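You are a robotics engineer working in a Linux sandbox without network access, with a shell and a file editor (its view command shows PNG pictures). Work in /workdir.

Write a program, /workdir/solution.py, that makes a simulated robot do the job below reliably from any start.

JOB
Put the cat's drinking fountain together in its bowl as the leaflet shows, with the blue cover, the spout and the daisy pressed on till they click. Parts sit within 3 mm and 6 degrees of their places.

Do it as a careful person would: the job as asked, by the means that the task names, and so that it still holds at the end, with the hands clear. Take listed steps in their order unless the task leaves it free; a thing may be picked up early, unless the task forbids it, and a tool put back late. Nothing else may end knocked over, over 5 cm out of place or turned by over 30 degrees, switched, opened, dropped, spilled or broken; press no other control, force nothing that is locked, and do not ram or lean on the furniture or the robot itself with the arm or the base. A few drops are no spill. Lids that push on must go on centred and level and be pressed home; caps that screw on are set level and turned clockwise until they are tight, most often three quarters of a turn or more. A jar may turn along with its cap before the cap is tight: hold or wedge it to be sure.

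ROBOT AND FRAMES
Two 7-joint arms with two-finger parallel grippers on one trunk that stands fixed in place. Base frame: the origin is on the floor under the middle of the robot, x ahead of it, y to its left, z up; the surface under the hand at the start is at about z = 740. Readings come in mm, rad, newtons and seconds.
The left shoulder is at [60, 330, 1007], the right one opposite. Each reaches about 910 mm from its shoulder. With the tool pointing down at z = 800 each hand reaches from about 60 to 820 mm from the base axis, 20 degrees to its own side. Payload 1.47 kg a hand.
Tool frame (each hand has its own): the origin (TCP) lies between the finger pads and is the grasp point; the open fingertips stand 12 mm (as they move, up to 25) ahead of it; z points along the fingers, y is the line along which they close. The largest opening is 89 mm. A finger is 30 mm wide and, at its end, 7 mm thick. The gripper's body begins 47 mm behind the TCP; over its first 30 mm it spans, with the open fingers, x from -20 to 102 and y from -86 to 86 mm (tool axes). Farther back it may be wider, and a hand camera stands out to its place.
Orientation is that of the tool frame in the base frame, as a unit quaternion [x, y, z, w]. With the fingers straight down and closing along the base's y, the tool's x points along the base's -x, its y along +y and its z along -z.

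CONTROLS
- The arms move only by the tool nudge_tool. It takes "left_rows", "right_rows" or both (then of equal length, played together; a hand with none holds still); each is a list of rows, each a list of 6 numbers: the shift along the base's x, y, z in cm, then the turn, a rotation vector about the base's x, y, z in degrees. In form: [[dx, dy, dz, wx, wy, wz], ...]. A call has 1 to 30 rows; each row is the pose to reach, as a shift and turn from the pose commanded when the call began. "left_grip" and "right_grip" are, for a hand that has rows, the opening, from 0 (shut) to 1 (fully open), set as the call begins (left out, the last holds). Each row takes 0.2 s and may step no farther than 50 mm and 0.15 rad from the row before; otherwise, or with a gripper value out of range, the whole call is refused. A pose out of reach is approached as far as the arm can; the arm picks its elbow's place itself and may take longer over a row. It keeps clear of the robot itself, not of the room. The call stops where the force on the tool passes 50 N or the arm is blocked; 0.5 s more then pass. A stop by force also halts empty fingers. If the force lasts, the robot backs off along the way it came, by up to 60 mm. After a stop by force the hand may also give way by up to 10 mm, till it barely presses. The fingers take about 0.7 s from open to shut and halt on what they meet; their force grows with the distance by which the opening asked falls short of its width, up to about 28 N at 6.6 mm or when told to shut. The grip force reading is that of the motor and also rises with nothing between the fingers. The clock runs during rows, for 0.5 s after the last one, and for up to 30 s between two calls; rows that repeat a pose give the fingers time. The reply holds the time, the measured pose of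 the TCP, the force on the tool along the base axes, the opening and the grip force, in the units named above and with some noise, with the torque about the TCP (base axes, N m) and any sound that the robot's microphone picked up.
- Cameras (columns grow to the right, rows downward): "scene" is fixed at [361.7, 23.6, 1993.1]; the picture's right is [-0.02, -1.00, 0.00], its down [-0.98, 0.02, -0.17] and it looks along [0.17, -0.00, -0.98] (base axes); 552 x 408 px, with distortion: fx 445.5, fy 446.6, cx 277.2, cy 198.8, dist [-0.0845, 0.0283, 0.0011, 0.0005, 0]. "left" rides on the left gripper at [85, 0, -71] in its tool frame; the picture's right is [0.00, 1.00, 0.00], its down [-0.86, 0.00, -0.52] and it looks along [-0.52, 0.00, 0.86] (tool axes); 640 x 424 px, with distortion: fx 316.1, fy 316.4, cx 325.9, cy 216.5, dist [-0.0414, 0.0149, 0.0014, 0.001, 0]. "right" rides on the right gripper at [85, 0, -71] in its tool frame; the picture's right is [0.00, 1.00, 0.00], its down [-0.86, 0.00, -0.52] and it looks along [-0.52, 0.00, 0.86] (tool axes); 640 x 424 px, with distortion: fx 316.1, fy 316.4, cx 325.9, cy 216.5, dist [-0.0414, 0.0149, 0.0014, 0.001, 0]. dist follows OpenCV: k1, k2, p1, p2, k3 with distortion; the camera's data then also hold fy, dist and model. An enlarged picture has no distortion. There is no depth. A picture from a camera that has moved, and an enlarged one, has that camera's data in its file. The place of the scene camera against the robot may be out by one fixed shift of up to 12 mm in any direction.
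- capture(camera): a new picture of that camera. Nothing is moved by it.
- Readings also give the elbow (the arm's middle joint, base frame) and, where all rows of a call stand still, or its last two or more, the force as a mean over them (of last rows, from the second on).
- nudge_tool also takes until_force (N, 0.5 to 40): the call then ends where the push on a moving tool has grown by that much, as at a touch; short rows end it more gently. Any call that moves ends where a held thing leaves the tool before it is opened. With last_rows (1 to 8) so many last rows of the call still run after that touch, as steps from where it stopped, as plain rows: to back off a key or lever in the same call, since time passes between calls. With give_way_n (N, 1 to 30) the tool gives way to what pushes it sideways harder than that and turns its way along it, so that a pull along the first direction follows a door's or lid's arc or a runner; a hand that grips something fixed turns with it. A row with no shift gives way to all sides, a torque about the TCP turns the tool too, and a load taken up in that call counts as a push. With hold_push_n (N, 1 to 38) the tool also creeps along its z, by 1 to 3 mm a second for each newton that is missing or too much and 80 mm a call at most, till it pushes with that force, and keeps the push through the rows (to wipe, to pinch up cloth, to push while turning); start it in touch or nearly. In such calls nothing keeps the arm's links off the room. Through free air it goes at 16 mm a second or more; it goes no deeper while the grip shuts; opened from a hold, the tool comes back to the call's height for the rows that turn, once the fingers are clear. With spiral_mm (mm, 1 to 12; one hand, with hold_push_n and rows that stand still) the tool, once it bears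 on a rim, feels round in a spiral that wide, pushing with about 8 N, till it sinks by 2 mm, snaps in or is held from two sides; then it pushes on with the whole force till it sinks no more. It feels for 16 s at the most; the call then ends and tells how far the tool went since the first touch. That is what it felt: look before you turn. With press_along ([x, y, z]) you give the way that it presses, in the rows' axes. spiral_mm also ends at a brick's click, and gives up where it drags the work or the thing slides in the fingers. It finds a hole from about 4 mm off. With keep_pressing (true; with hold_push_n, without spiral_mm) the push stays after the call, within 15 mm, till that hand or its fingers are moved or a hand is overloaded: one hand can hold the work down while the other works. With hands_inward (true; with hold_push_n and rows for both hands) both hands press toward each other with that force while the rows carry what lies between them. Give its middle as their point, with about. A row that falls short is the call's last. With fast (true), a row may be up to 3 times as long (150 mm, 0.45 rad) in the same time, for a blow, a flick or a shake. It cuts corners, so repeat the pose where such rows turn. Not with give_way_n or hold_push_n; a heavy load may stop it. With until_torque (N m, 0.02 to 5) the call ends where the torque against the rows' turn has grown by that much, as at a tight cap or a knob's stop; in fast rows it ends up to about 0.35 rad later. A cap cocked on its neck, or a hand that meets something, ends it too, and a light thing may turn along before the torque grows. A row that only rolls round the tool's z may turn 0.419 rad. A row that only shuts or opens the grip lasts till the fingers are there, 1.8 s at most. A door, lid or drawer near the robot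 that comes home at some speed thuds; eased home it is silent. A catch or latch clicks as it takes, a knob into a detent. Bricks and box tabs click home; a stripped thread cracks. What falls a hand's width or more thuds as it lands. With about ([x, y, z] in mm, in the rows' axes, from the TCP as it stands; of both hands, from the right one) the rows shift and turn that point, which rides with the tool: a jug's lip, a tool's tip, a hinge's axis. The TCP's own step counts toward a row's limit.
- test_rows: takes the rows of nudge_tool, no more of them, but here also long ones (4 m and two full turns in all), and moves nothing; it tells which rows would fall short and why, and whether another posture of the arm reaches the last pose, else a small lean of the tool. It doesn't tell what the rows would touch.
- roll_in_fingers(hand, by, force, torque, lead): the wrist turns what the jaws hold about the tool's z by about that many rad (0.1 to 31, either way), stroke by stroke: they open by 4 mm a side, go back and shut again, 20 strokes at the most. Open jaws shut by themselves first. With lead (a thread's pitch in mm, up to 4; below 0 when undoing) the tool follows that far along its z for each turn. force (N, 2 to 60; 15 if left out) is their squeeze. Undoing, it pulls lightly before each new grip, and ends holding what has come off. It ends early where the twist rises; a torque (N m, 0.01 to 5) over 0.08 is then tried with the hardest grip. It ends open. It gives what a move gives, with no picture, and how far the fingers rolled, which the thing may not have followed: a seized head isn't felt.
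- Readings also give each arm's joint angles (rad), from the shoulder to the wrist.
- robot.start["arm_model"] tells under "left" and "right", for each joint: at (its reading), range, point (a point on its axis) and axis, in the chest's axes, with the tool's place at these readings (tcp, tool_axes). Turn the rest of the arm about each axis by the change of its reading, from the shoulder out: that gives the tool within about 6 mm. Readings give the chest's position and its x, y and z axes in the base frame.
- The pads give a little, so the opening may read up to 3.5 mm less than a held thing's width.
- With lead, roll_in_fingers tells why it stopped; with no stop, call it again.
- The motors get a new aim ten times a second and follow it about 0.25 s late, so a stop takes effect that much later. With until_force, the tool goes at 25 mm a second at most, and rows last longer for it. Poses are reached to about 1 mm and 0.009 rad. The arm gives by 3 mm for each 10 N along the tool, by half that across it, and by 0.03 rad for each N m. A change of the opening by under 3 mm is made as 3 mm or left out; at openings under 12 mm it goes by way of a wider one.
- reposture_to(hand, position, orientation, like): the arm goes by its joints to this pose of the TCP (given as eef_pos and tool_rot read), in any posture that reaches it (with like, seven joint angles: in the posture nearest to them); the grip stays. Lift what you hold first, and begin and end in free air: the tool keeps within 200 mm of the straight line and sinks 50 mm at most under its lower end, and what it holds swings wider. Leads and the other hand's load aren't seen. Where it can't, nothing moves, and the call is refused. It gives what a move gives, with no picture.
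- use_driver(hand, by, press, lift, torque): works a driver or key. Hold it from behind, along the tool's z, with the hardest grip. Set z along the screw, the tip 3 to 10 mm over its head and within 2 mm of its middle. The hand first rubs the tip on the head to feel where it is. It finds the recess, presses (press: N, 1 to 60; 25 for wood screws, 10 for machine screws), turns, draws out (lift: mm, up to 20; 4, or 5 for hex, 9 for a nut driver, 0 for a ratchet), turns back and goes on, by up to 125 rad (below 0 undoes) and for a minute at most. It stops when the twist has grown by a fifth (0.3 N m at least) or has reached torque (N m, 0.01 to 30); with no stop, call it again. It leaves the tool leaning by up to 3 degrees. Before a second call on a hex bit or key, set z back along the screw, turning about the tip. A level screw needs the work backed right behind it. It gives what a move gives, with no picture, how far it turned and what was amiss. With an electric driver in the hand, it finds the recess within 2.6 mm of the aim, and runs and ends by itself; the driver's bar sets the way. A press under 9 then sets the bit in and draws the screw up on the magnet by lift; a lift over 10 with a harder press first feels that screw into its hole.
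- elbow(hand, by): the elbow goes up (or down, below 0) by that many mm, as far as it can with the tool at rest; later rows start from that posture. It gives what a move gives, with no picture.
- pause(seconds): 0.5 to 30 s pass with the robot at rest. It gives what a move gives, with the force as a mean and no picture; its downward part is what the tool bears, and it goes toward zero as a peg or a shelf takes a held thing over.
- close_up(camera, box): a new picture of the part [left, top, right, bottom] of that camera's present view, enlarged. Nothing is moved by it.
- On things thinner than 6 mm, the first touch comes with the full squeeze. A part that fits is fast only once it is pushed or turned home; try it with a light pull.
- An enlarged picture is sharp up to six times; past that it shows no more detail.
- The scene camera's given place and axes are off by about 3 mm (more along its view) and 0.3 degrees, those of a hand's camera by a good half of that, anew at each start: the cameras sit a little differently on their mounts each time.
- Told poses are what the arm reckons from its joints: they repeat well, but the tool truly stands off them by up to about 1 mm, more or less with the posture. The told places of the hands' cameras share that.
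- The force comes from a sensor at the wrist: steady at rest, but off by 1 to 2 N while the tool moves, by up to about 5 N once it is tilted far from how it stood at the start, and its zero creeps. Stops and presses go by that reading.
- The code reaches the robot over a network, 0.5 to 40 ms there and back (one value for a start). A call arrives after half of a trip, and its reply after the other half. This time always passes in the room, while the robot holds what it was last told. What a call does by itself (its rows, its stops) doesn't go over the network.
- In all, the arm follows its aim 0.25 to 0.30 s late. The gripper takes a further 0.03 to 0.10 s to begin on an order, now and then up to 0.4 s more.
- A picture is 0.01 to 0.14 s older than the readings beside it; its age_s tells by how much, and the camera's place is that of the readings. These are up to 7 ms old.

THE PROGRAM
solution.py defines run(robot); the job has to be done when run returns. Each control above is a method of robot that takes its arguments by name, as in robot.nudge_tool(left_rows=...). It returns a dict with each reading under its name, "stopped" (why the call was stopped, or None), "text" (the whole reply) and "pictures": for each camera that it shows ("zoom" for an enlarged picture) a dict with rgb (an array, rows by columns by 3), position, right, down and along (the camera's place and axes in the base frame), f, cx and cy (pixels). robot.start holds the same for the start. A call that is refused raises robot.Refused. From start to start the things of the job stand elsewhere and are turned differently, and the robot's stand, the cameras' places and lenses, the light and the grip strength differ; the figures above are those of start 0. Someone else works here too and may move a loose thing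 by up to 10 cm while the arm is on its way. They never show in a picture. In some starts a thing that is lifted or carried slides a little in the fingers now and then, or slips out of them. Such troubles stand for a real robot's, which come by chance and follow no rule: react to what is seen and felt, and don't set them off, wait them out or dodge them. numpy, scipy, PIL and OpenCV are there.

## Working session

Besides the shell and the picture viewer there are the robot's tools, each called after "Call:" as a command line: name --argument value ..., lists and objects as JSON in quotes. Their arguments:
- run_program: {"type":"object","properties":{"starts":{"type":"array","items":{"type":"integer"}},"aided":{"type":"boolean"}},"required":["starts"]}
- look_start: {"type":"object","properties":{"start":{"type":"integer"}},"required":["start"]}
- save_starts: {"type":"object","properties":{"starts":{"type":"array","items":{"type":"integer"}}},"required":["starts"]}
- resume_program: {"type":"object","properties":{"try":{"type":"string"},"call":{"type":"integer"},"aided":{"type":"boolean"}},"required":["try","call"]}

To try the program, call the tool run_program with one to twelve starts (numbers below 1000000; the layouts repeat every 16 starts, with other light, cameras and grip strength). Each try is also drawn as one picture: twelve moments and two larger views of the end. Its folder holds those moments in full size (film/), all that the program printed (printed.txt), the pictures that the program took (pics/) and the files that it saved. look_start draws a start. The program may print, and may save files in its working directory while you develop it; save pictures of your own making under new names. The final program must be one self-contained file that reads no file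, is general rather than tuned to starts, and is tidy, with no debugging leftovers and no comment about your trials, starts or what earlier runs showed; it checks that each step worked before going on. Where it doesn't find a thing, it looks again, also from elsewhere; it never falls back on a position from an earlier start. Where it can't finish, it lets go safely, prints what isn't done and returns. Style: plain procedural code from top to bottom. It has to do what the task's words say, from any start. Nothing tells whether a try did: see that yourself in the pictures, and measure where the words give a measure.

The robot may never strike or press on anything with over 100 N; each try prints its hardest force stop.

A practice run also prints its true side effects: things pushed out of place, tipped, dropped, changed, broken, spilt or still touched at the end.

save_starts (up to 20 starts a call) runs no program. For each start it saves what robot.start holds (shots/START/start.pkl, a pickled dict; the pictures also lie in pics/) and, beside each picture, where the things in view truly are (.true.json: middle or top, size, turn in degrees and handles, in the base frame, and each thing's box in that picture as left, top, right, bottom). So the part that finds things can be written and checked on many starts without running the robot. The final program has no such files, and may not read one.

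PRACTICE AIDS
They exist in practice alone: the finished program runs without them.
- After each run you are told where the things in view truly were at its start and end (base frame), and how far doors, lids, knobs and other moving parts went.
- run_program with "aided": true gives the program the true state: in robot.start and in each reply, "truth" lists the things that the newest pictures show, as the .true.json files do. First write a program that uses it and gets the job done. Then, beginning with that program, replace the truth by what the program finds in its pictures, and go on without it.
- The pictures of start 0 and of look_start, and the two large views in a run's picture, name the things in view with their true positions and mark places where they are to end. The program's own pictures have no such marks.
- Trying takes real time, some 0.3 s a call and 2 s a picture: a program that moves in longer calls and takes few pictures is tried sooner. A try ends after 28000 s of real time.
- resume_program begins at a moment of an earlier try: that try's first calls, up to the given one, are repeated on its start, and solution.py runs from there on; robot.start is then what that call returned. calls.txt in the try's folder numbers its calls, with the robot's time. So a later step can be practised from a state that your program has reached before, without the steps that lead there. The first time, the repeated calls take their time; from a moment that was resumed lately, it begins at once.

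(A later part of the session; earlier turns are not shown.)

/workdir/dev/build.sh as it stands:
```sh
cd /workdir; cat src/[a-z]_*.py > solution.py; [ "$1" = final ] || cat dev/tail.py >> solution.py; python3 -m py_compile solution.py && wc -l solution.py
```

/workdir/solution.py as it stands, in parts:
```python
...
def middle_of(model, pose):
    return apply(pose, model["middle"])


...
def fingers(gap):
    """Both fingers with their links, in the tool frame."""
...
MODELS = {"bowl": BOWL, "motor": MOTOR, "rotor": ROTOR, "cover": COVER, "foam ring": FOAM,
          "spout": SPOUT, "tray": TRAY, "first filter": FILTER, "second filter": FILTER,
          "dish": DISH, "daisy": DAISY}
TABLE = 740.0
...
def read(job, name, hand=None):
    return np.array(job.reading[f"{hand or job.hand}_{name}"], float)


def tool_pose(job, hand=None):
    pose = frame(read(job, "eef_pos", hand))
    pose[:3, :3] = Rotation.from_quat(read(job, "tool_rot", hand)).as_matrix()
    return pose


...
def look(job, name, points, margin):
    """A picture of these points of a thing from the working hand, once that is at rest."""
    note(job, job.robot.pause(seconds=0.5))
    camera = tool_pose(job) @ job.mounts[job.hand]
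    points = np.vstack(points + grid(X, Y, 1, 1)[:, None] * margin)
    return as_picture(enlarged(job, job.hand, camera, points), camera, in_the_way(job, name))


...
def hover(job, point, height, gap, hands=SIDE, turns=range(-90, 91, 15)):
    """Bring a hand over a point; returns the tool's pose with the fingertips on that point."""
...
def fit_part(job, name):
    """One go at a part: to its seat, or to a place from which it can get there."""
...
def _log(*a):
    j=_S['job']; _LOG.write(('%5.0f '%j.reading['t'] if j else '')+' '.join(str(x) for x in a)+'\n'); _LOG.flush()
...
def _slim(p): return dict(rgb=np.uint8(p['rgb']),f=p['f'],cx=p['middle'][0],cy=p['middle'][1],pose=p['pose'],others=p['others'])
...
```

```bash
cd /workdir && cat src/d_spot.py
```

```text
# ---------------------------------------------------------------- finding things by colour

def plan_view(pictures):
    """Pictures from one place, joined to a view straight down on the table at 1 px a mm."""
    eye = pictures[0]["pose"][:3, 3]
    x, y = np.mgrid[1020:270:-1, 680:-680:-1]
    rgb, seen = np.zeros(x.shape + (3,), np.float32), np.zeros(x.shape, bool)
    for picture in pictures:
        pixels = project(picture, np.dstack([x, y, 0 * x + TABLE]))
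        inside = within(picture, pixels)
        rgb[inside], seen = sample(picture["rgb"], pixels)[inside], seen | inside
    data = dict(rgb=rgb, f=eye[2] - TABLE, cx=680 - eye[1], cy=1020 - eye[0])
    return dict(as_picture(data, frame(eye, 180 * unit(X - Y))), seen=seen)


def ramp(value, low, high):
    return np.clip((value - low) / (high - low), 0, 1)


def colour_shares(view):
    """For each colour, how much each pixel looks like it, judged against the wood."""
    logs = np.log(cv2.GaussianBlur(view["rgb"], (0, 0), 0.7) + 6)
    tints = np.dstack([logs[..., 2] - logs[..., 0], logs[..., 1]])
    usual = np.median(tints[view["seen"]], 0)
    plain = np.float32(view["seen"] & np.all(np.abs(tints - usual) < [0.15, 0.4], -1))[..., None]
    sums = cv2.blur(np.float32(np.dstack([(tints - usual) * plain, plain])), (121, 121))
    blueness, light = np.moveaxis(tints - usual - sums[..., :2] / (sums[..., 2:] + 0.02), -1, 0)
    blue = ramp(blueness, 0.55, 0.75)
    yellow = ramp(blueness, -0.25, -0.5)
    dark = ramp(light, -0.45, -0.7) * (1 - blue)
    pale = ramp(blueness, 0.08, 0.2) * (1 - blue - dark)
    wood = np.clip(1 - blue - yellow - dark - pale, 0, 1)
    shares = np.float32([wood, dark, pale, blue, yellow])
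    shares[1:] = 0.75 * shares[1:] + 0.25 * (1 - wood)
    shares *= view["seen"]
    shares[WOOD] += ~view["seen"]
    return shares


def footprint(view, model, pose, step, border):
    """Points that the camera would see of the thing and of the table round it, with colours."""
    eye, reach = view["pose"][:3, 3], np.hypot(model["radius"], model["height"] / 2) + border
    rays = middle_of(model, pose) + grid(X, Y, reach, step) - eye
    rays *= (TABLE - eye[2]) / rays[:, 2:]
    hits = first_hits(model, pose, eye, eye + rays)
    way, side = hits.min(0), int(round(np.sqrt(len(rays))))
    apart = cv2.distanceTransform(np.uint8(way > 1.1).reshape(side, side), cv2.DIST_L2, 3).ravel()
    keep = (way <= 1.1) | ((apart * step > 0.3 * border) & (apart * step <= border))
    colours = np.where(way <= 1.1, model["solids"][hits.argmin(0), 9], WOOD)
    return (eye + rays * np.minimum(way, 1)[:, None])[keep], colours[keep].astype(int)


def colour_match(view, shares, model, pose, shifts):
    """How well the thing's colours agree with the view at each shift, from 0 to 1."""
    size = max(model["radius"], 0.3 * model["height"])
    points, colours = footprint(view, model, pose, 0.7 + size / 18, 5 + size / 12)
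    logs = []
    for colour in np.unique(colours):
        some = points[colours == colour]
        if len(some) >= 0.02 * len(points):
            some = some[np.random.default_rng(0).permutation(len(some))[:100]]
            pixels = project(view, some + shifts[:, None])
            logs.append(np.log(sample(shares[colour], pixels).mean(1) + 0.01))
    return np.exp(np.mean(logs, 0))


def match_at(view, shares, model, rests, spot):
    """How well a thing, resting in one of these ways, explains a patch seen at this spot."""
    eye, step = view["pose"][:3, 3], 1 + model["radius"] / 25
    shifts, score, best = grid(X, Y, 5 * step, step), 0.0, None
    round_look = model is BOWL or model is TRAY
    for rest in rests:
        middle = middle_of(model, rest)
        place = eye + (spot - eye) * (eye[2] - middle[2]) / (eye[2] - spot[2])
        for pose in turns_of(model, shifted(rest, place - middle), 360 if round_look else 15):
            scores = colour_match(view, shares, model, pose, shifts)
            if scores.max() > score:
                score, best = scores.max(), shifted(pose, shifts[scores.argmax()])
    if score < 0.55:
        return 0.0, best
    best = search_edges([view], model, turns_of(model, best, 12), grid(X, Y, 6 + 2.5 * step, 2), 2)
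    best = search_edges([view], model, turns_of(model, best, 4), grid(X, Y, 3, 1), 1)
    best, share = fit([view], model, best, [3, 3, 0.1, 0.1, 0.1, 10], reach=3)
    return score * (0.5 + share), best


def patches(shares, least):
    """The spots on the table where something that wide, or wider, covers the wood."""
    depth = cv2.distanceTransform(np.uint8(shares[WOOD] < 0.5), cv2.DIST_L2, 3)
    _, _, sizes, middles = cv2.connectedComponentsWithStats(np.uint8(depth > least / 2))
    return [np.array([1020 - row, 680 - column, TABLE])
            for size, (column, row) in zip(sizes[1:, 4], middles[1:]) if size > 20]


def blank_out(shares, mask):
    shares[:, cv2.dilate(np.uint8(mask), np.ones((7, 7))) > 0] = np.float32([[0.8]] + [[0.1]] * 4)


def covered_by(view, model, pose):
    points, _ = footprint(view, model, pose, 1.5, 0)
    hull = cv2.convexHull(np.int32(project(view, points)))
    return cv2.fillConvexPoly(np.zeros(view["seen"].shape, np.uint8), hull, 1)


def share_out(view, shares, rests, least):
    """Give each patch to the thing that explains it best. Rests tells how each may lie."""
    found, matches = {}, {}
    while len(found) < len(rests):
        keys = [(name, *np.round(spot)) for name in rests if name not in found
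                for spot in patches(shares, least)]
        for name, *spot in set(keys) - set(matches):
            matches[name, *spot] = match_at(view, shares, MODELS[name], rests[name], np.array(spot))
        key = max(keys, key=lambda key: matches[key][0], default=None)
        if key is None or matches[key][0] < 0.45:
            break
        found[key[0]] = matches[key][1]
        blank_out(shares, covered_by(view, MODELS[key[0]], found[key[0]]))
    return found


def spot_things(view, rests, earlier, placed):
    """Find these things in a plan view, first where they lay earlier; also the room round them."""
    shares = colour_shares(view)
    found = {name: pose for name, pose in earlier.items() if name in placed
             or colour_match(view, shares, MODELS[name], pose, grid(X, Y, 4, 2)).max() > 0.6}
    for name, pose in found.items():
        blank_out(shares, covered_by(view, MODELS[name], pose))
    sought = {name: ways for name, ways in rests.items() if name not in found}
    wide = {name: sought.pop(name) for name in list(sought) if MODELS[name]["wide"]}
    found |= share_out(view, shares, wide, 50)
    other = np.pad((shares[WOOD] < 0.5) | ~view["seen"], 1, constant_values=True)
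    other[:, :50] = other[:, -50:] = True
    labels = cv2.connectedComponents(np.uint8(other))[1]
    room = labels[1:-1, 1:-1] == labels[0, 0]
    blank_out(shares, room)
    return found | share_out(view, shares, sought, 4), room & view["seen"]
```

```bash
cd /workdir && cat src/e_motion.py src/f_plan.py
```

```text
# ---------------------------------------------------------------- moving
# The job holds the robot, its last reading, the sounds heard, the poses of the things,
# the names of those that are in place, the hand at work and what that hand holds.
# A step that goes wrong raises RuntimeError.

SIDE = {"left": 1, "right": -1}


def shoulder(hand):
    return np.array([60.0, 330 * SIDE[hand], 1007])


def upright_tool(position, camera):
    """The tool pointing down, with its camera toward this bearing."""
    return frame(position, (camera + 180) * Z) @ DOWN


def tilt_of(tool):
    return upright_turn(-tool[:3, 2])


def camera_bearing(tool):
    """The bearing of the hand's camera, once the tool is set upright."""
    x, z = tool[..., :3, 0], tool[..., :3, 2]
    return bearing(x * (1 - z[..., 2:]) + z * x[..., 2:])


def wrist(hand, tool):
    """How far the wrist is turned from the middle of its range."""
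    return wrap(camera_bearing(tool) - bearing(tool[..., :3, 3] - shoulder(hand)))


def stretch(hand, tool):
    """How far the wrist is from the shoulder; 649 with the arm straight."""
    axis = tool[..., :3, 2]
    arm = tool[..., :3, 3] - 247 * axis - shoulder(hand)
    return np.hypot((arm * axis).sum(-1), length(np.cross(arm, axis)) - 76)


def raised(hand, tool, rise):
    """The pose raised, and drawn in as far as it takes to keep it in reach."""
    high = shifted(tool, rise * Z)
    excess = max(0, stretch(hand, high) - max(636, min(644, stretch(hand, tool))))
    return shifted(high, excess * unit((shoulder(hand) - tool[:3, 3]) * [1, 1, 0]))


def read(job, name, hand=None):
    return np.array(job.reading[f"{hand or job.hand}_{name}"], float)


def tool_pose(job, hand=None):
    pose = frame(read(job, "eef_pos", hand))
    pose[:3, :3] = Rotation.from_quat(read(job, "tool_rot", hand)).as_matrix()
    return pose


def listen(job, reply):
    """Count the parts that click home, less those that pop off again."""
    sounds = " ".join(re.findall(r"heard.*", reply["text"]))
    job.clicks += len(re.findall(r"snap|click", sounds)) - sounds.count("pop")
    return reply


def note(job, reply):
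    """Keep a reply; tells whether its call ran to the end."""
    job.reading = listen(job, reply)
    if job.held and read(job, "finger_gap") < 1:
        lose(job)
    return not reply["stopped"]


def miss(job, name, how):
    """Give up a thing's pose, and keep it only as a place to search round."""
    job.last_seen[name] = middle_of(MODELS[name], job.poses.pop(name))
    raise RuntimeError(f"the {name} {how}")


def lose(job):
    held, job.held = job.held, None
    job.poses[held.name] = tool_pose(job) @ held.pose
    miss(job, held.name, "slipped out of the fingers")


def send(job, rows, gap=None, **guards):
    """Play rows of shifts in mm and turns in degrees."""
    guards[job.hand + "_rows"] = (np.array(rows) / [10, 10, 10, 1, 1, 1]).tolist()
    if gap is not None:
        guards[job.hand + "_grip"] = float(min(1, gap / FULLY_OPEN))
    return note(job, job.robot.nudge_tool(**guards))


def set_gap(job, gap):
    """Move the fingers. A soft part that gives between them may cut the call short."""
    if not send(job, np.zeros((4, 6)), gap):
        send(job, np.zeros((4, 6)), gap)


def follow(job, poses, gap=None, **guards):
    start, poses = tool_pose(job), poses + poses[-1:] * 2
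    for done in range(0, len(poses), 30):
        some = poses[done:done + 30]
        rows = [[*(pose - start)[:3, 3], *turn_between(start, pose)] for pose in some]
        if not send(job, rows, None if done else gap, **guards):
            return False
        start = some[-1]
    return True


def path(hand, start, end, step, ease=False):
    """Poses on a straight line, turning the way that keeps the wrist in its range."""
    shift, lean_by = (end - start)[:3, 3], tilt_of(end) - tilt_of(start)
    swing = wrap(bearing(end[:3, 3] - shoulder(hand)) - bearing(start[:3, 3] - shoulder(hand)))
    turn = wrist(hand, end) - wrist(hand, start) + swing
    count = max(length(shift) / step, np.hypot(turn, length(lean_by)) / 7.5)
    shares = np.linspace(0, 1, int(count * (1.6 if ease else 1)) + 2)[1:]
    return [turned(upright_tool(start[:3, 3] + s * shift, camera_bearing(start) + s * turn),
                   tilt_of(start) + s * lean_by)
            for s in (np.sin(shares * np.pi / 2) ** 2 if ease else shares)]


def glide(job, tool, step=10, gap=None, **guards):
    return follow(job, path(job.hand, tool_pose(job), tool, step), gap, **guards)


def settle(job, tool, within=0.5):
    """Correct the last fraction of a millimetre, in free air."""
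    for _ in range(3):
        now = tool_pose(job)
        if length((tool - now)[:2, 3]) < within and length(turn_between(now, tool)) < within:
            return
        glide(job, tool, 4)
    if length((tool - tool_pose(job))[:3, 3]) > 2:
        raise RuntimeError("the arm falls short of its aim")


def approach(job, tool):
    """Go to a pose near other things, ready to stop at a touch."""
    if not any(glide(job, tool, 5, until_force=5) for _ in range(2)):
        raise RuntimeError("the hand met something on its way")
    settle(job, tool, 1.5)


def overhead(job, tool):
    """The pose raised till the hand, with what it holds, clears all things."""
    points, held = hand_points(40), job.held
    if held:
        points = np.vstack([points, edge_points(held.model, held.pose)])
    top = max([TABLE + 90] + [edge_points(MODELS[name], pose)[:, 2].max()
                              for name, pose in job.poses.items()
                              if not (held and name == held.name)])
    return raised(job.hand, tool, max(0, top + 18 - apply(tool, points)[:, 2].min()))


def unwind(job):
    """Bring the arm, from high over the table, into a posture that is far from its limits."""
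    tool = upright_tool([430, 300 * SIDE[job.hand], 1010], -60 * SIDE[job.hand])
    note(job, job.robot.reposture_to(
        hand=job.hand, position=tool[:3, 3].tolist(), like=[0.3, -0.5, -0.4, 2.4, -0.2, 1.25, -1.0],
        orientation=Rotation.from_matrix(tool[:3, :3]).as_quat().tolist()))


def travel(job, tool, gap=None):
    """Rise clear of all things and go to over this pose.

    A soft part that gives in the grip can stop the arm as a lost one does, so look at it.
    """
    step = 28 if job.held else 45
    for go in range(3):
        now = tool_pose(job)
        high, end = overhead(job, now), overhead(job, tool)
        risen = high[2, 3] < now[2, 3] + 1 or follow(job, path(job.hand, now, high, step / 2, True))
        if risen and follow(job, path(job.hand, tool_pose(job), end, step, True), gap):
            if go or length((tool_pose(job) - end)[:3, 3]) < 10:
                return
            glide(job, raised(job.hand, tool_pose(job), 80))
            unwind(job)
        elif job.held and "left the tool" in job.reading["stopped"]:
            measure_held(job)
        else:
            break
    raise RuntimeError("the hand was stopped on its way")


def rest_pose(hand):
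    return upright_tool([200, 490 * SIDE[hand], 1000], 49 * SIDE[hand])


def park(job):
    if job.hand:
        travel(job, rest_pose(job.hand))
    job.hand = None


def use(job, hand):
    """Work with this hand, with the other one out of the way."""
    if hand != job.hand:
        park(job)
    job.hand = hand


# ---------------------------------------------------------------- looking

def whole_view(job, camera, pose, others=()):
    """The camera's whole field of view from this pose, to work out what it would show."""
    lens = job.lenses[camera]
    return dict(rgb=lens["rgb"], pose=pose, f=lens["f"], middle=[lens["cx"], lens["cy"]],
                others=others)


def enlarged(job, camera, pose, points):
    """The data of a picture that just holds these points, for a camera at this pose."""
    view = whole_view(job, camera, pose)
    size, pixels = np.array(view["rgb"].shape[1::-1]), project(view, points)
    low, high = np.clip([pixels.min(0) - 6, pixels.max(0) + 6], 0, size)
    span = size * np.clip(np.max((high - low) / size), 1 / 6, 1)
    corner = np.clip((low + high - span) / 2, 0, size - span)
    corners = [int(value) for value in (*corner, *(corner + span))]
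    return listen(job, job.robot.close_up(camera=camera, box=corners))["pictures"]["zoom"]


def in_the_way(job, name):
    """All that may hide this thing from the working hand's camera."""
    held, tool = job.held and job.held.name, tool_pose(job)
    things = [(MODELS[other], pose) for other, pose in job.poses.items()
              if other not in (name, held) and length((pose - tool)[:2, 3]) < 260]
    if held and held != name:
        things.append((job.held.model, tool @ job.held.pose))
    return things + [(fingers(read(job, "finger_gap")), tool)]


def in_sight(job, name):
    """How many points of a thing's edges the working hand's camera has in sight."""
    view = whole_view(job, job.hand, tool_pose(job) @ job.mounts[job.hand], in_the_way(job, name))
    return len(outline(view, MODELS[name], job.poses[name])[0])


def look(job, name, points, margin):
    """A picture of these points of a thing from the working hand, once that is at rest."""
    note(job, job.robot.pause(seconds=0.5))
    camera = tool_pose(job) @ job.mounts[job.hand]
    points = np.vstack(points + grid(X, Y, 1, 1)[:, None] * margin)
    return as_picture(enlarged(job, job.hand, camera, points), camera, in_the_way(job, name))


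def calibrate(job, hand):
    """Find how the camera really sits on its hand, from the fingers in its picture."""
    for camera in (-40, 20, -100):
        travel(job, upright_tool([520, 300 * SIDE[hand], 930], camera * SIDE[hand]), 36)
        model = fingers(read(job, "finger_gap"))
        picture = dict(look(job, None, edge_points(model, tool_pose(job)), 6), others=())
        tool = tool_pose(job)
        rough = search_edges([picture], model, [tool], grid(X, Y, 8, 0.5), 0.5)
        seen, share = fit([picture], model, rough, [2, 2, 2, 0.2, 0.2, 0.2], expected=tool)
        if share > 0.7:
            job.mounts[hand] = inverse(seen) @ picture["pose"]
            return


# ---------------------------------------------------------------- choosing how to take and put
# A choice has poses to choose from, a first cost for each, and a further cost that is
# worked out only for those that may win. What can't be done costs infinitely much.

def obstacles(job, but):
    return [(MODELS[name], pose) for name, pose in job.poses.items() if name != but] + job.room


def room_for(points, things):
    """The least distance of these points from the things, up to 12 mm."""
    least = 12.0
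    for model, pose in things:
        near = points[length(points - middle_of(model, pose)) < model["size"] + 15]
        if len(near):
            least = min(least, clearance(model, pose, near).min())
    return least


def posture_cost(hand, tools, rise=0):
    """How awkward these poses, and the way straight up from them, are for the arm."""
    tilt, turn = 180 - lean(tools), np.abs(wrist(hand, tools))
    far = np.maximum(stretch(hand, tools), stretch(hand, shifted(tools, rise * Z)))
    near = np.minimum(stretch(hand, tools), stretch(hand, shifted(tools, 110 * Z)))
    cost = tilt / 12 + (turn / 100) ** 2 + (np.maximum(0, far - 600) / 22) ** 2
    cost += np.maximum(0, far - 640) / 3 + np.maximum(0, 240 - near) / 20
    return np.where((tilt > 56) | (turn > 135) | (far > 646) | (near < 180), np.inf, cost)


def table_cost(tools, gap, least):
    """How near the open hand comes to the table at these poses."""
    low = (tools[:, 2, :3] @ hand_points(gap, FAR).T).min(1) + tools[:, 2, 3] - TABLE
    return np.where(low < least, np.inf, 2 * np.maximum(0, 1.5 - low))


def backed(tool, distance):
    return tool @ frame(-distance * Z)


def crowding_cost(hand, tool, gap, things, least):
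    """How narrow it is for the open hand at this pose and on its way there."""
    room = 12.0
    for back, up in ((0, 0), (15, 0), (30, 0), (30, 20), (30, 45), (30, 75), (0, 25), (0, 60)):
        points = apply(raised(hand, backed(tool, back), up), hand_points(gap))
        room = min(room, room_for(points[points[:, 2] < TABLE + 200], things))
        if room < least:
            return np.inf
    return (12 - room) / 6 + max(0, 3 * least - room)


@functools.cache
def spins(period):
    """The turns after which a thing looks just the same."""
    return np.array([frame(turn=angle * Z) for angle in range(0, 360, period or 15)])


def cheapest(choice, limit=np.inf):
    """The whole cost and the pose of the best of a choice; no pose if none is under the limit."""
    best = None
    for k in np.argsort(choice.costs):
        if choice.costs[k] >= limit:
            break
        cost = choice.costs[k] + choice.further_cost(choice.poses[k])
        if cost < limit:
            limit, best = cost, choice.poses[k]
    return limit, best


def takings(job, hand, name, hold, gap):
    """The choice of the tool's poses for taking the part where it lies, with this hold."""
    model, pose, things = MODELS[name], job.poses[name], obstacles(job, name)

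    def further_cost(tool):
        if room_for(apply(tool, hand_points(gap)), [(model, pose)]) < 0:
            return np.inf
        eye = (backed(tool, 30) @ job.mounts[hand])[:3, 3]
        seen = unhidden(eye, edge_points(model, pose)[::9], things, 0).mean()
        return crowding_cost(hand, tool, gap, things, 2) + 6 * (1 - seen)

    tools = pose @ spins(model["period"]) @ hold
    turn = np.abs(wrist(hand, tools) - wrist(hand, tool_pose(job, hand)))
    costs = posture_cost(hand, tools) + table_cost(tools, gap, -1.5)
    costs += turn / 400 if hand == job.hand else 0.3
    return SimpleNamespace(poses=tools, costs=costs, further_cost=further_cost)


def puttings(job, hand, name, hold, gap, goals):
    """The choice of the part's poses for putting it on one of the goals, with this hold."""
    model, things = MODELS[name], obstacles(job, name)
    rise, drop = (0, 0) if goals.aside else (model["entry"] + 12, model.get("drop", 0))

    def further_cost(goal):
        return crowding_cost(hand, shifted(goal @ hold, drop * Z), gap, things, 1 + goals.aside)

    tools = goals.poses @ hold
    costs = goals.costs + posture_cost(hand, tools, rise)
    costs[costs < np.inf] += table_cost(tools[costs < np.inf], gap, -4)
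    return SimpleNamespace(poses=goals.poses, costs=costs, further_cost=further_cost)


def pinches(model, pose):
    """Grips on the middle of a small part from all sides, however it lies."""
    middle, grips = middle_of(model, pose), []
    for yaw in range(0, 360, 15):
        across = np.abs((edge_points(model, pose) - middle) @ heading(yaw + 90))
        width = 2 * np.ceil(np.max(across + model["edges"][:, 6]))
        one = grip(middle, yaw, width, 4, (width - 10) * model.get("soft", 0), 4, cost=width / 10)
        if one["open"] < FULLY_OPEN:
            grips.append(dict(one, pose=inverse(pose) @ one["pose"]))
    return grips


def holds(job, name, anyhow=False):
    """The ways to hold a part as it lies: cost, grip and the tool's pose on the part."""
    model, tipped = MODELS[name], round(lean(job.poses[name]))
    grips, tilts = model["grips"], range(-48, 49, 4)
    if anyhow:
        grips, tilts = pinches(model, job.poses[name]), range(-48, 49, 12)
    elif tipped > 10:
        tilts = {wrap(tilt + side * tipped) for tilt in range(-55, 56, 5) for side in (-1, 1)}
        grips = grips + model.get("spare_grips", [])
        grips += [dict(one, open=round(one["width"] + 8), cost=one["cost"] + 3) for one in grips]
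    return [(one["cost"] + abs(aside) / 9 + (depth < one["depth"]) * 2, one,
             one["pose"] @ frame(turn=tilt * Y) @ frame([aside, 0, depth - tip(one["width"])]))
            for one in grips for tilt in sorted(tilts, key=abs)
            for aside in (0, 5, -5, 9, -9) for depth in {one["depth"], 4}]


def can_take(job, name):
    return any(cheapest(takings(job, hand, name, hold, one["open"]))[1] is not None
               for _, one, hold in holds(job, name) for hand in SIDE)


def plan_move(job, name, goals, anyhow=False):
    """The best hand, grip and taking pose for moving a part to one of the goals, or None."""
    ways, best, least = [], None, np.inf
    for cost, one, hold in holds(job, name, anyhow):
        for hand in SIDE:
            taking = takings(job, hand, name, hold, one["open"])
            if taking.costs.min() < np.inf:
                putting = puttings(job, hand, name, hold, one["open"], goals)
                bound = cost + taking.costs.min() + putting.costs.min()
                ways.append((bound, cost, hand, one, taking, putting))
    for bound, cost, hand, one, taking, putting in sorted(ways, key=first):
        if bound >= least - 0.2:
            break
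        to_take, tool = cheapest(taking, least - cost - putting.costs.min())
        to_put, goal = cheapest(putting, least - cost - to_take) if tool is not None else (0, None)
        if goal is not None:
            least = cost + to_take + to_put
            best = SimpleNamespace(hand=hand, grip=one, tool=tool, goal=goal, aside=goals.aside)
    return best


def seats(job, name):
    """The goals where the part belongs. A filter fits either half of the tray that is free."""
    model, turn = MODELS[name], bearing(job.poses["tray" if "filter" in name else "bowl"][:, 0])
    place = np.mean([job.poses[other][:3, 3] for other in model["on"]], 0)
    place[2] = job.poses["bowl"][2, 3] + model["seat"]
    poses = frame(place, turn * Z) @ spins(180 if model is FILTER else model["period"])
    for other in job.placed:
        if MODELS[other] is model and other != name:
            poses = poses[poses[:, :3, 0] @ job.poses[other][:3, 0] < 0]
    return SimpleNamespace(poses=poses, costs=np.zeros(len(poses)), aside=False)


def righting_cost(job, name, pose):
    """How awkward it is to take a tipped part with the hand leaning toward its top."""
    model, top = MODELS[name], bearing(pose[:3, 2])
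    if lean(pose) < 5:
        return 0.0
    gap = model["grips"][0]["open"]
    tool = turned(upright_tool(middle_of(model, pose), top + 180), 50 * heading(top + 90))
    tool = backed(tool, tip(gap) - 4)
    cost, hand = min((float(posture_cost(hand, tool)), hand) for hand in SIDE)
    return cost + crowding_cost(hand, tool, gap, obstacles(job, name), 2) if cost < np.inf else cost


def free_places(job, name, near, rest):
    """Goals on the table for resting this way, in easy reach and with room all round."""
    model, places, tipped = MODELS[name], grid(X, Y, 480, 30) + [540, 0, TABLE], lean(rest) > 5
    reach = np.min([length((places - shoulder(hand))[:, :2]) for hand in SIDE], 0)
    room = np.min([length((places - middle_of(other, pose))[:, :2]) - other["radius"]
                   for other, pose in obstacles(job, name)], 0) - model["radius"]
    cost = length((places - near)[:, :2]) / 200 + np.maximum(0, 70 + 30 * tipped - room) / 10
    cost[(room < 20) | (reach > 620) | (np.abs(places[:, 0] - 540) > 150)
         | (np.abs(places[:, 1]) > 530 - model["radius"])] = np.inf
    goals, alike = [], spins(model["period"])
    for k in np.argsort(cost)[:4]:
        for turn in range(0, 360 if tipped else model["period"] or 1, 30):
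            pose = frame(turn=turn * Z) @ rest
            pose = shifted(pose, (places[k] - middle_of(model, pose)) * [1, 1, 0])
            goals.append((cost[k] + righting_cost(job, name, pose), pose @ alike))
    goals = sorted(goals, key=first)[:16 if tipped else None]
    return SimpleNamespace(poses=np.vstack([poses for _, poses in goals]), aside=True,
                           costs=np.repeat([cost for cost, _ in goals], len(alike)))
```

```bash
cd /workdir && cat src/g_job.py; cat dev/t_fallen.py; ls runs/*/fallen*.pkl
```

```text
# ---------------------------------------------------------------- finding the parts

def leaflet(room):
    """The leaflet behind the parts, as steps that lean away from its foot."""
    rows, columns = np.nonzero(room[:300, 230:-230])
    if len(rows) < 500:
        return []
    foot, ends = 1020 - rows.max(), 450 - np.array([columns.max(), columns.min()])
    half = (ends[1] - ends[0]) / 2
    steps = [box(LIGHT, 0.55 * z, 200, -half, half, z, z + 30) for z in range(0, 270, 30)]
    model = shape(steps, [line((0, -half, 0), (200, half, 270))])
    return [(model, frame([foot, ends.mean(), TABLE]))]


def survey(job):
    """Find every loose thing with the scene camera. Once one went missing, they may lie tipped."""
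    park(job)
    eye = camera_pose(job.lenses["scene"])
    tiles = [enlarged(job, "scene", eye, grid(185 * X, 225 * Y, 1, 1) + [x, y, TABLE])
             for x in (470, 820) for y in (-430, 0, 430)]
    view = plan_view([as_picture(tile, shifted(camera_pose(tile), job.scene_shift))
                      for tile in tiles])
    ways = {name: rests(model)[:None if job.last_seen else 1] for name, model in MODELS.items()}
    job.poses, room = spot_things(view, ways, job.poses, job.placed)
    job.room = leaflet(room)


def measure(job, name, reach, span=0, tilt=0.1, others_too=False):
    """Measure a resting thing with the hand camera; None if it isn't seen there.

    Little of it in sight allows only a small search. With others_too it may rest another
    way, and that way wins which explains the most edges.
    """
    model, pose = MODELS[name], job.poses[name]
    pictures = [look(job, name, edge_points(model, pose),
                     reach + 2 + others_too * model["height"] / 3)]
    if in_sight(job, name) < 100 and not others_too:
        reach = min(reach, 1.5)
    fits = [locate(pictures, model, pose, reach, span, tilt)]
    if others_too and (fits[0][1] < 0.7 or name in job.last_seen):
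        for rest in rests(model):
            shift = (middle_of(model, pose) - middle_of(model, rest)) * [1, 1, 0]
            fits.append(locate(pictures, model, shifted(rest, shift), reach, 180, 2))
    good = [((share - 0.48) * len(outline(pictures[0], model, seen)[0]), seen)
            for seen, share in fits if share > 0.48]
    return max(good, key=first, default=(0, None))[1]


def levelled(pose, height):
    return frame([*pose[:2, 3], height], bearing(pose[:, 0]) * Z)


def measure_stack(job, name, reach, span=0):
    """Measure a thing that is in place, and move all that is in place with it.

    Returns that move, or None if the thing isn't seen.
    """
    before, seen = job.poses[name], measure(job, name, reach, span)
    if seen is None:
        return None
    change = levelled(seen, before[2, 3]) @ inverse(before)
    for other in job.placed:
        job.poses[other] = change @ job.poses[other]
    job.measured_by = job.hand
    return change


def hover(job, point, height, gap, hands=SIDE, turns=range(-90, 91, 15)):
    """Bring a hand over a point; returns the tool's pose with the fingertips on that point."""
    options = []
    for hand in hands:
        now, outward = wrist(hand, tool_pose(job, hand)), bearing(point - shoulder(hand))
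        for turn in turns:
            for tilt in range(0, 49, 8):
                tool = turned(upright_tool(point, outward + turn), tilt * heading(outward - 90))
                tool = backed(tool, tip(gap))
                cost = posture_cost(hand, tool, 8) + tilt / 2 + (hand != job.hand)
                options.append((cost + abs(turn - now) / 100, hand, tool))
    cost, hand, tool = min(options, key=first)
    if cost == np.inf:
        raise RuntimeError("a thing lies out of reach")
    use(job, hand)
    travel(job, raised(hand, tool, height), gap)
    return tool


def search_round(job, name, place):
    """Look round a place from two sides with a hand camera, for a thing that lies anyhow."""
    pictures = []
    for turn in (-50, 50):
        hover(job, place, 120, 88, turns=[turn])
        pictures.append(look(job, name, [place], 100 + MODELS[name]["radius"] / 2))
    pose, agree = locate_fallen(pictures, MODELS[name], place, obstacles(job, name))
    if agree > 0.4:
        job.poses[name] = pose


def find(job, name):
    """Find a thing with the scene camera, or else from close by, place after place."""
    survey(job)
    last = job.last_seen.get(name, FAR * Z)
    if name in job.poses and length(middle_of(MODELS[name], job.poses[name]) - last) > 15:
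        return
    job.poses.pop(name, None)
    bowl = job.poses["bowl"][:3, 3] if job.placed else FAR * Y
    table = [np.array([x, y, TABLE]) for x in (420, 590, 760) for y in range(-425, 426, 170)]
    for place in [last, bowl, *sorted(table, key=lambda place: length(place - last))]:
        if length(place) < FAR:
            height = 60 if length((place - bowl)[:2]) < 70 else 15
            attempt(job, search_round, name, np.r_[place[:2], TABLE + height])
        if name in job.poses:
            return
    raise LookupError(f"the {name} can't be found")


def find_bowl(job):
    """Measure the bowl with a hand camera, and by it how far the scene camera is out."""
    rough = job.poses["bowl"]
    hover(job, apply(rough, 90 * Z), 75, 88)
    pose = measure(job, "bowl", 20, 90)
    if pose is None:
        miss(job, "bowl", "isn't where it was seen")
    job.scene_shift = (pose - rough)[:3, 3] * [1, 1, 0]
    job.poses = {name: shifted(old, job.scene_shift) for name, old in job.poses.items()}
    job.room = [(model, shifted(old, job.scene_shift)) for model, old in job.room]
    job.poses["bowl"], job.measured_by = levelled(pose, TABLE), job.hand
    job.placed.append("bowl")


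def find_stack(job, hand):
    """Measure the bowl, or what covers it, with this hand; it may have been moved."""
    name = [name for name in ("bowl", "tray", "dish") if name in job.placed][-1]
    for height, reach, span in ((75, 5, 0), (160, 110, 0), (75, 8, 90)):
        hover(job, apply(job.poses["bowl"], 90 * Z), height, 88, [hand])
        if measure_stack(job, name, reach, span) is not None and reach < 10:
            return
    job.measured_by = None
    raise RuntimeError("the bowl can't be found")


# ---------------------------------------------------------------- taking a part

def plan_for(job, name):
    """A move to the part's seat if that is due and one move does it, else to a better place.

    There it is to rest as upright as it can. If no grip of its own fits, it is moved as it lies.
    """
    model, pose = MODELS[name], job.poses[name]
    plan = name == list(MODELS)[len(job.placed)] and plan_move(job, name, seats(job, name))
    for anyhow in (False, True):
        for rest in sorted(rests(model), key=lambda rest: abs(lean(rest) - anyhow * lean(pose))):
            plan = plan or plan_move(
                job, name, free_places(job, name, middle_of(model, pose), rest), anyhow)
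    if not plan:
        raise RuntimeError(f"the {name} can't be taken where it lies")
    return plan


def shut_in_by(job, name):
    """A later part that can be taken now, but no more once this one is in place."""
    after = SimpleNamespace(**vars(job))
    after.poses = job.poses | {name: seats(job, name).poses[0]}
    for other in job.poses:
        if other not in job.placed + [name] and not can_take(after, other) and can_take(job, other):
            return other


def see_again(job, name, reach, span):
    flat = lean(job.poses[name]) < 2 and job.poses[name][2, 3] < TABLE + 3
    if flat:
        job.poses[name] = levelled(job.poses[name], TABLE)
    pose = measure(job, name, reach, span, 0.1 if flat else 2, others_too=span > 90)
    if pose is None:
        miss(job, name, "is no longer where it was")
    job.poses[name] = pose


def squeezed(model, in_hand, factor):
    """The model of a soft part that is narrowed by this factor between the fingers."""
    way, edges = in_hand[1, :3], model["edges"].copy()
    for columns in (slice(0, 3), slice(3, 6)):
        edges[:, columns] += min(0, factor - 1) * np.outer(edges[:, columns] @ way, way)
    return dict(model, edges=edges)


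def holding(job, one):
    """Whether the opening is that of this grip."""
    return max(1, one["ask"] - 4) < read(job, "finger_gap") < one["width"] + 3


def take(job, name):
    """Go to a part, measure it, and grip it. Returns the plan that this was done by."""
    model = MODELS[name]
    for reach, span in ((14, 180), (4, 4)):
        plan = plan_for(job, name)
        hold = inverse(job.poses[name]) @ plan.tool
        if plan.hand != job.measured_by and not plan.aside:
            find_stack(job, plan.hand)
        use(job, plan.hand)
        travel(job, backed(plan.tool, 30), plan.grip["open"])
        if reach < 10:
            approach(job, backed(plan.tool, 30))
        see_again(job, name, reach, span)
    tool = job.poses[name] @ hold
    settle(job, backed(tool, 30))
    glide(job, tool, 2, until_force=4)
    if length((tool_pose(job) - tool)[:3, 3]) > 2.5:
        glide(job, backed(tool, 30))
        raise RuntimeError(f"the fingers met something beside the {name}")
    set_gap(job, plan.grip["ask"])
    if not holding(job, plan.grip):
        set_gap(job, plan.grip["open"])
        glide(job, backed(tool, 30))
        raise RuntimeError(f"the fingers missed the {name}")
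    in_hand = inverse(tool_pose(job)) @ job.poses[name]
    in_hand[1, 3] = inverse(hold)[1, 3]
    job.held = SimpleNamespace(name=name, model=model, pose=in_hand, grip=plan.grip)
    return plan


def measure_held(job):
    """See how the part sits in the fingers; it may have slid, swung or drooped."""
    held, model = job.held, job.held.model
    pictures = [look(job, held.name, edge_points(model, tool_pose(job) @ held.pose), 8)]
    if len(outline(pictures[0], model, tool_pose(job) @ held.pose)[0]) < 30:
        return
    if model.get("soft"):
        model = squeezed(model, held.pose, read(job, "finger_gap") / (held.grip["width"] - 1.6))
    tool = tool_pose(job)
    expected, across = tool @ held.pose, tool[:3, 1]
    level = unit(np.cross(Z, across))
    axes = np.array([level, across, np.cross(level, across)]).T
    pivot = apply(inverse(held.pose), (tip(held.grip["width"]) - held.grip["depth"]) * Z)
    droop = 5 if abs(middle_of(model, held.pose)[1]) > 50 else 1
    pose, share = fit(pictures, model, expected, [0.8, 0.3, 0.5, 0.6 * droop, 2, 0.8], expected,
                      axes, pivot)
    swung = [turned(expected, axes @ [3 * sag, swing, 0], apply(expected, pivot))
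             for sag in range(1 - droop, droop) for swing in sorted(range(-24, 25, 2), key=abs)]
    slid = search_edges(pictures, model, swung, grid(axes[:, 0], axes[:, 2], 9, 1), 1)
    for reach in (2.5, 1.5):
        slid, better = fit(pictures, model, slid, [1.2, 0.3, 4, droop, 8, 0.8], expected,
                           axes, pivot, reach)
    if better > share + 0.08:
        pose, share = slid, better
    if share < 0.35:
        raise RuntimeError(f"the {held.name} doesn't sit in the fingers as it should")
    held.pose = inverse(tool) @ pose


# ---------------------------------------------------------------- putting it down

def choose_goal(job, goals):
    held = job.held
    choice = puttings(job, job.hand, held.name, inverse(held.pose), held.grip["open"], goals)
    return cheapest(choice)[1]


def carrying(job, goal, height=0):
    """The tool's pose that has the held part this high over the goal."""
    return shifted(goal, height * Z) @ inverse(job.held.pose)


def height_over(job, goal):
    middle = job.held.model["middle"]
    return (apply(tool_pose(job) @ job.held.pose, middle) - apply(goal, middle))[2]


def lower(job, goal, below):
    """Lower the held part gently till it touches; returns how high over the goal it is."""
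    glide(job, carrying(job, goal, -below), 1, until_force=3)
    return height_over(job, goal)


def let_go(job):
    held, job.held = job.held, None
    job.poses[held.name] = tool_pose(job) @ held.pose
    set_gap(job, held.grip["open"])
    glide(job, backed(tool_pose(job), 30), 6)


def set_down(job, goal):
    """Stand the held part on the table."""
    name = job.held.name
    travel(job, carrying(job, goal))
    glide(job, carrying(job, goal, 12), 5, until_force=5)
    lower(job, goal, 8)
    let_go(job)
    job.poses[name] = goal


def line_up(job, goal, reach):
    """Measure the held part and what it goes on, and return the goal moved to suit."""
    measure_held(job)
    base = job.held.model["on"][0]
    change = measure_stack(job, base, reach) if in_sight(job, base) >= 15 else None
    if change is None and reach > 2 and in_sight(job, base) >= 100:
        job.measured_by = None
        raise RuntimeError("the bowl is no longer where it was")
    return goal if change is None else change @ goal


def ease_in(job, goal):
    """Lower the held part onto its seat, feeling round where it catches. Tells if it is down."""
    model, aim, height = job.held.model, goal, height_over(job, goal)
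    for angle in range(0, 1000, 137):
        settle(job, carrying(job, aim, height), 0.3)
        free, start, height = read(job, "force"), height, lower(job, aim, 2)
        if height > model["slack"] and model.get("tight"):
            send(job, np.zeros((2, 6)), hold_push_n=8, spiral_mm=2, press_along=[0, 0, -1])
            height = height_over(job, goal)
        if height < model["slack"]:
            return True
        side = (read(job, "force") - free) * [1, 1, 0]
        if length(side) > 0.8 and not model.get("tight"):
            aim = shifted(aim, 0.7 * unit(side))
        elif start - height < 4:
            aim = shifted(goal, 1.5 * heading(angle))
        height += 3
        glide(job, shifted(tool_pose(job), 3 * Z))
        measure_held(job)
    return False


def put_in(job, goal):
    """Carry the held part to its seat, ease it in and let go."""
    name, entry = job.held.name, job.held.model["entry"]
    travel(job, carrying(job, goal, entry + 45))
    goal = line_up(job, goal, 4)
    for height in [entry + 7] + [entry - 7] * (entry > 30):
        settle(job, carrying(job, goal, height_over(job, goal)))
        approach(job, carrying(job, goal, height))
        goal = line_up(job, goal, 1.5)
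    if not ease_in(job, goal):
        raise RuntimeError(f"the {name} doesn't go into its place")
    let_go(job)
    job.poses[name] = goal


def press(job, tool, clicks):
    """Press with the fingertips till so many parts have clicked, or the force is at its limit.

    The arm gives way outward as it pushes, so each step also draws it in and undoes
    the drift and the side force of the last one.
    """
    approach(job, shifted(tool, 6 * Z))
    settle(job, shifted(tool, 6 * Z))
    free = read(job, "force")
    glide(job, shifted(tool, -3 * Z), 0.7, until_force=2)
    inward, sent = unit((shoulder(job.hand) - tool[:3, 3]) * [1, 1, 0]), np.zeros(6)
    for _ in range(30):
        now, force = tool_pose(job), read(job, "force") - free
        if job.clicks >= clicks or force[2] > 42:
            break
        down = 2.5 if force[2] < 36 else 1.5
        aside = ((tool - now)[:3, 3] + 0.25 * force) * [1, 1, 0]
        row = np.r_[np.clip(aside, -2, 2) + down * (0.45 * inward - Z), turn_between(now, tool) / 2]
        sent += row
        if not send(job, [row / 2, row, row, row]):
            break
    send(job, [(np.r_[3 * Z, 0, 0, 0] - sent) * k / 8 for k in range(1, 9)])
    glide(job, shifted(tool_pose(job), 25 * Z))


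def in_place(job, name):
    """Whether the part, as last measured, sits in its seat."""
    model, pose = MODELS[name], job.poses[name]
    for seat in seats(job, name).poses:
        off = middle_of(model, pose) - middle_of(model, seat)
        turn = length(turn_between(seat, pose))
        if not model["period"] or model.get("spins"):
            turn = lean(pose)
        if length(off[:2]) < 2.6 and abs(off[2]) < 3 and turn < 5:
            return True
    return False


def check_seat(job, name):
    """Look whether the part sits in its place, and click it home if it is one that clicks."""
    model, base = MODELS[name], MODELS[name]["on"][-1]
    level, gap = model.get("press", (model["height"], 70))
    top = apply(job.poses[name], model["middle"] * [1, 1, 0] + level * Z)
    tool = hover(job, top, 100 if model["wide"] else 55, max(gap, 50))
    change = measure_stack(job, base, 4) if in_sight(job, base) >= 15 else None
    if change is not None:
        job.poses[name] = change @ job.poses[name]
    seen = measure(job, name, 5, 30, tilt=2)
    if seen is None:
        miss(job, name, "isn't in its place")
    job.poses[name] = seen
    if not in_place(job, name):
        raise RuntimeError(f"the {name} sits askew")
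    job.poses[name] = levelled(seen, TABLE + model["seat"])
    job.placed.append(name)
    clicks = sum("press" in MODELS[other] for other in job.placed)
    for _ in range(3):
        if "press" in model and job.clicks < clicks:
            set_gap(job, gap)
            tool[:3, 3] = apply(job.poses[name], level * Z)
            press(job, backed(tool, tip(gap)), clicks)


def put_aside(job):
    """Set the held part down on the table, as nearly upright as the hand can."""
    held = job.held
    near = middle_of(held.model, tool_pose(job) @ held.pose)
    for rest in sorted(rests(held.model), key=lean):
        goal = choose_goal(job, free_places(job, held.name, near, rest))
        if goal is not None:
            return set_down(job, goal)
    now = tool_pose(job) @ held.pose
    set_down(job, shifted(now, (TABLE - edge_points(held.model, now)[:, 2].min()) * Z))


def fit_part(job, name):
    """One go at a part: to its seat, or to a place from which it can get there."""
    if job.held:
        put_aside(job)
    if name not in job.poses:
        find(job, name)
    if name == "bowl":
        return find_bowl(job)
    if in_place(job, name):
        return check_seat(job, name)
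    name = shut_in_by(job, name) or name
    plan = take(job, name)
    travel(job, tool_pose(job))
    measure_held(job)
    goal = None if plan.aside else choose_goal(job, seats(job, name))
    if goal is None:
        put_aside(job)
    else:
        put_in(job, goal)
        check_seat(job, name)


# ---------------------------------------------------------------- the job

def new_job(robot):
    job = SimpleNamespace(robot=robot, reading=robot.start, lenses=robot.start["pictures"],
                          mounts={}, poses={}, last_seen={}, placed=[], room=[], clicks=0,
                          hand=None, held=None, measured_by=None, scene_shift=np.zeros(3))
    for hand in SIDE:
        job.mounts[hand] = inverse(tool_pose(job, hand)) @ camera_pose(job.lenses[hand])
    return job


def get_ready(job, hand):
    """Bring an arm into a known posture and measure its camera."""
    use(job, hand)
    unwind(job)
    calibrate(job, hand)


def attempt(job, step, *arguments):
    """Do a step, and report it if it goes wrong."""
    try:
        step(job, *arguments)
    except (RuntimeError, job.robot.Refused) as trouble:
        print(f"Setback: {trouble}.")


def assemble(job):
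    """Fit the parts in the leaflet's order, each with several goes, up to one that fails."""
    for name in MODELS:
        for _ in range(10):
            if name not in job.placed:
                attempt(job, fit_part, name)
        if name not in job.placed:
            raise LookupError(f"the {name} didn't get into its place")


def run(robot):
    job = new_job(robot)
    for hand in SIDE:
        attempt(job, get_ready, hand)
    try:
        assemble(job)
    except LookupError as trouble:
        print(f"Giving up: {trouble}.")
    if job.held:
        attempt(job, put_aside)
    attempt(job, park)
    undone = [f"the {name} is not in place" for name in MODELS if name not in job.placed]
    if job.clicks < sum("press" in MODELS[name] for name in job.placed):
        undone.append("not every click was heard")
    print("Not done: " + "; ".join(undone) + "." if undone else "The fountain is together.")
exec(open('/workdir/dev/lib.py').read())
import time
def load(f):
    d=pickle.load(open(f,'rb')); d['pictures']=[as_picture(p,p['pose'],p['others']) for p in d['pics']]; return d
if __name__=='__main__':
    d=load(sys.argv[1]); ims=[]
    for n in sys.argv[2:] or [d['name']]:
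        n=[m for m in MODELS if m.startswith(n)][0]; t=time.time(); P,q=locate_fallen(d['pictures'],MODELS[n],d['place'],d['things'])
        print(n,'%.2f'%q,middle_of(MODELS[n],P),'lean %.0f'%lean(P),[len(outline(p,MODELS[n],P)[0]) for p in d['pictures']],'%.0fs'%(time.time()-t),flush=True)
        ims+=[label(overlay(p,[(MODELS[n],P)],s=1),'%s %.2f'%(n,q)) for p in d['pictures']]
    sheet(ims,min(4,len(ims)),w=400 if len(ims)>2 else 700)
runs/027_start3/fallen001.pkl
```

```bash
cd /workdir && cat dev/lib.py | head -60; cat > dev/x3.py <<'EOF'

def assemble(job):
    fit_part(job,'bowl')
    rng=np.random.default_rng(1)
    for k,name in enumerate(['motor','rotor','cover','foam ring','spout','daisy','first filter','dish','bowl']):
        place=middle_of(MODELS[name],job.poses[name])*[1,1,0]+[*rng.uniform(-40,40,2),TABLE+15]
        pics=[]
        try:
            for turn in (-50,50):
                hover(job,place,120,88,turns=[turn])
                pics.append(look(job,None,[place],100+MODELS[name]['radius']/2)); pics[-1]['hand']=(fingers(read(job,'finger_gap')),tool_pose(job))
        except RuntimeError as e:
            _log(name,e); continue
        _pickle.dump(dict(pics=[dict(_slim(p),hand=p['hand'],others=None) for p in pics],name=name,place=place,poses=job.poses,room=job.room,truth=_S['truth']),open(f'round{k}.pkl','wb'))
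EOF
sh dev/build.sh && cat dev/x3.py >> solution.py
```

```text
import glob,pickle,json,sys,os
_s=''.join(open(f).read() for f in sorted(glob.glob('/workdir/src/[a-z]_*.py')))
open('/tmp/_all.py','w').write(_s)
exec(compile(_s,'/tmp/_all.py','exec'))
np.set_printoptions(precision=2,suppress=True,linewidth=200)
NOM=np.eye(4); NOM[:3,:3]=Rotation.from_matrix(np.array([[0,1,0],[-0.8561,0,-0.5169],[-0.5169,0,0.8561]]).T).as_matrix(); NOM[:3,3]=[85,0,-71]
def overlay(pic,items,gamma=0.7,s=1.5):
    im=cv2.resize(np.uint8(255*(np.clip(pic['rgb'][:,:,::-1],0,255)/255.)**gamma),None,fx=s,fy=s,interpolation=cv2.INTER_CUBIC)
    for k,it in enumerate(items):
        P,a=outline(pic,*it)
        for u in (project(pic,P)+0.5)*s-0.5:
            cv2.circle(im,(int(round(u[0]*16)),int(round(u[1]*16))),14,[(0,0,255),(0,255,0),(0,255,255),(255,0,255)][k%4],-1,cv2.LINE_AA,4)
    return im
def sheet(ims,cols,path='/tmp/m.png',w=None):
    if w: ims=[cv2.resize(i,(w,int(i.shape[0]*w/i.shape[1])),interpolation=cv2.INTER_AREA) for i in ims]
    H=max(i.shape[0] for i in ims); W=max(i.shape[1] for i in ims)
    out=np.zeros((H*((len(ims)+cols-1)//cols),W*cols,3),np.uint8)
    for k,i in enumerate(ims): out[k//cols*H:k//cols*H+i.shape[0],k%cols*W:k%cols*W+i.shape[1]]=i
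    cv2.imwrite(path,out)
def label(im,t):
    cv2.putText(im,t,(4,22),0,0.7,(0,0,0),4); cv2.putText(im,t,(4,22),0,0.7,(255,255,255),1); return im
def bundle(views,make,par,free,iters=6,win=(1.0,0.7,0.5,0.4,0.3,0.3),psig=2.0):
    """views: dict(pic,key,pose(expected),doubt,others,arg); par: dict; refines par and one pose per key"""
    par=dict(par); p0=dict(par); keys=list(dict.fromkeys(v['key'] for v in views))
    cur={v['key']:v.get('init',v['pose']).copy() for v in views}; n=len(free); N=n+6*len(keys)
    def pts(m,pose,pic):
        eye,edges=pic['pose'][:3,3],m['edges']
        points,along,radius=apply(pose,edges[:,:3]),edges[:,3:6]@pose[:3,:3].T,edges[:,6:]
        side=np.cross(along,eye-points); share=np.clip(radius/np.maximum(length(side),1e-6)[:,None],-1,1); side=unit(side)
        return points+radius*(side*np.sqrt(1-share**2)+np.cross(side,along)*share)
    for w in win:
        H=np.zeros((N,N)); g=np.zeros(N); tot=[]
        for v in views:
            pic=v['pic']; pose=cur[v['key']]; m=make(par,v.get('arg')); k=n+6*keys.index(v['key'])
            P,ac=outline(pic,m,pose,v.get('others',()))
            if len(P)<10: continue
            A=pts(m,pose,pic); idx=np.array([np.argmin(length(A-p)) for p in P])
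            sc=pixels_per_mm(pic,P.mean(0)); px=project(pic,P); W=max(2.5,w*sc)
            off,cl=nearest_edges(pic,px,ac,W)
            E=np.zeros((len(P),N)); ax=v.get('axes',np.eye(3))
            for j,name in enumerate(free):
                for e in (1e-3,-1e-3):
                    m2=make({**par,name:par[name]+e},v.get('arg'))
                    if len(m2['edges'])==len(m['edges']):
                        d=pts(m2,pose,pic)[idx]-P
                        if np.abs(d).max()<0.1: E[:,j]=((project(pic,P+d)-px)*ac).sum(1)/e; break
            for j,mv in enumerate([a+0*P for a in ax.T]+[np.cross(np.radians(a),P-pose[:3,3]) for a in ax.T]):
                E[:,k+j]=((project(pic,P+mv/10)-px)*ac).sum(1)*10
            nz=0.3+0.05*sc; wt=cl/(1+(off/max(nz,0.5*W))**2)**2*min(1,100/len(P))/nz**2
            H+=E.T*wt@E; g+=E.T*wt@off; tot.append(np.mean((cl>0.5)&(np.abs(off)<0.8+0.1*sc)))
        done=set()
        for v in views:
            if v['key'] in done: continue
            done.add(v['key']); k=n+6*keys.index(v['key']); pose=cur[v['key']]; ax=v.get('axes',np.eye(3))
            st=1/np.square(v['doubt']); H[k:k+6,k:k+6]+=np.diag(st); g[k:k+6]-=st*np.r_[(pose-v['pose'])[:3,3]@ax,turn_between(v['pose'],pose)@ax]
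        for j,name in enumerate(free): H[j,j]+=1/psig**2; g[j]-=(par[name]-p0[name])/psig**2
        d=np.linalg.solve(H,g)
        for j,name in enumerate(free): par[name]+=d[j]
        done=set()
        for v in views:
1774 solution.py
```

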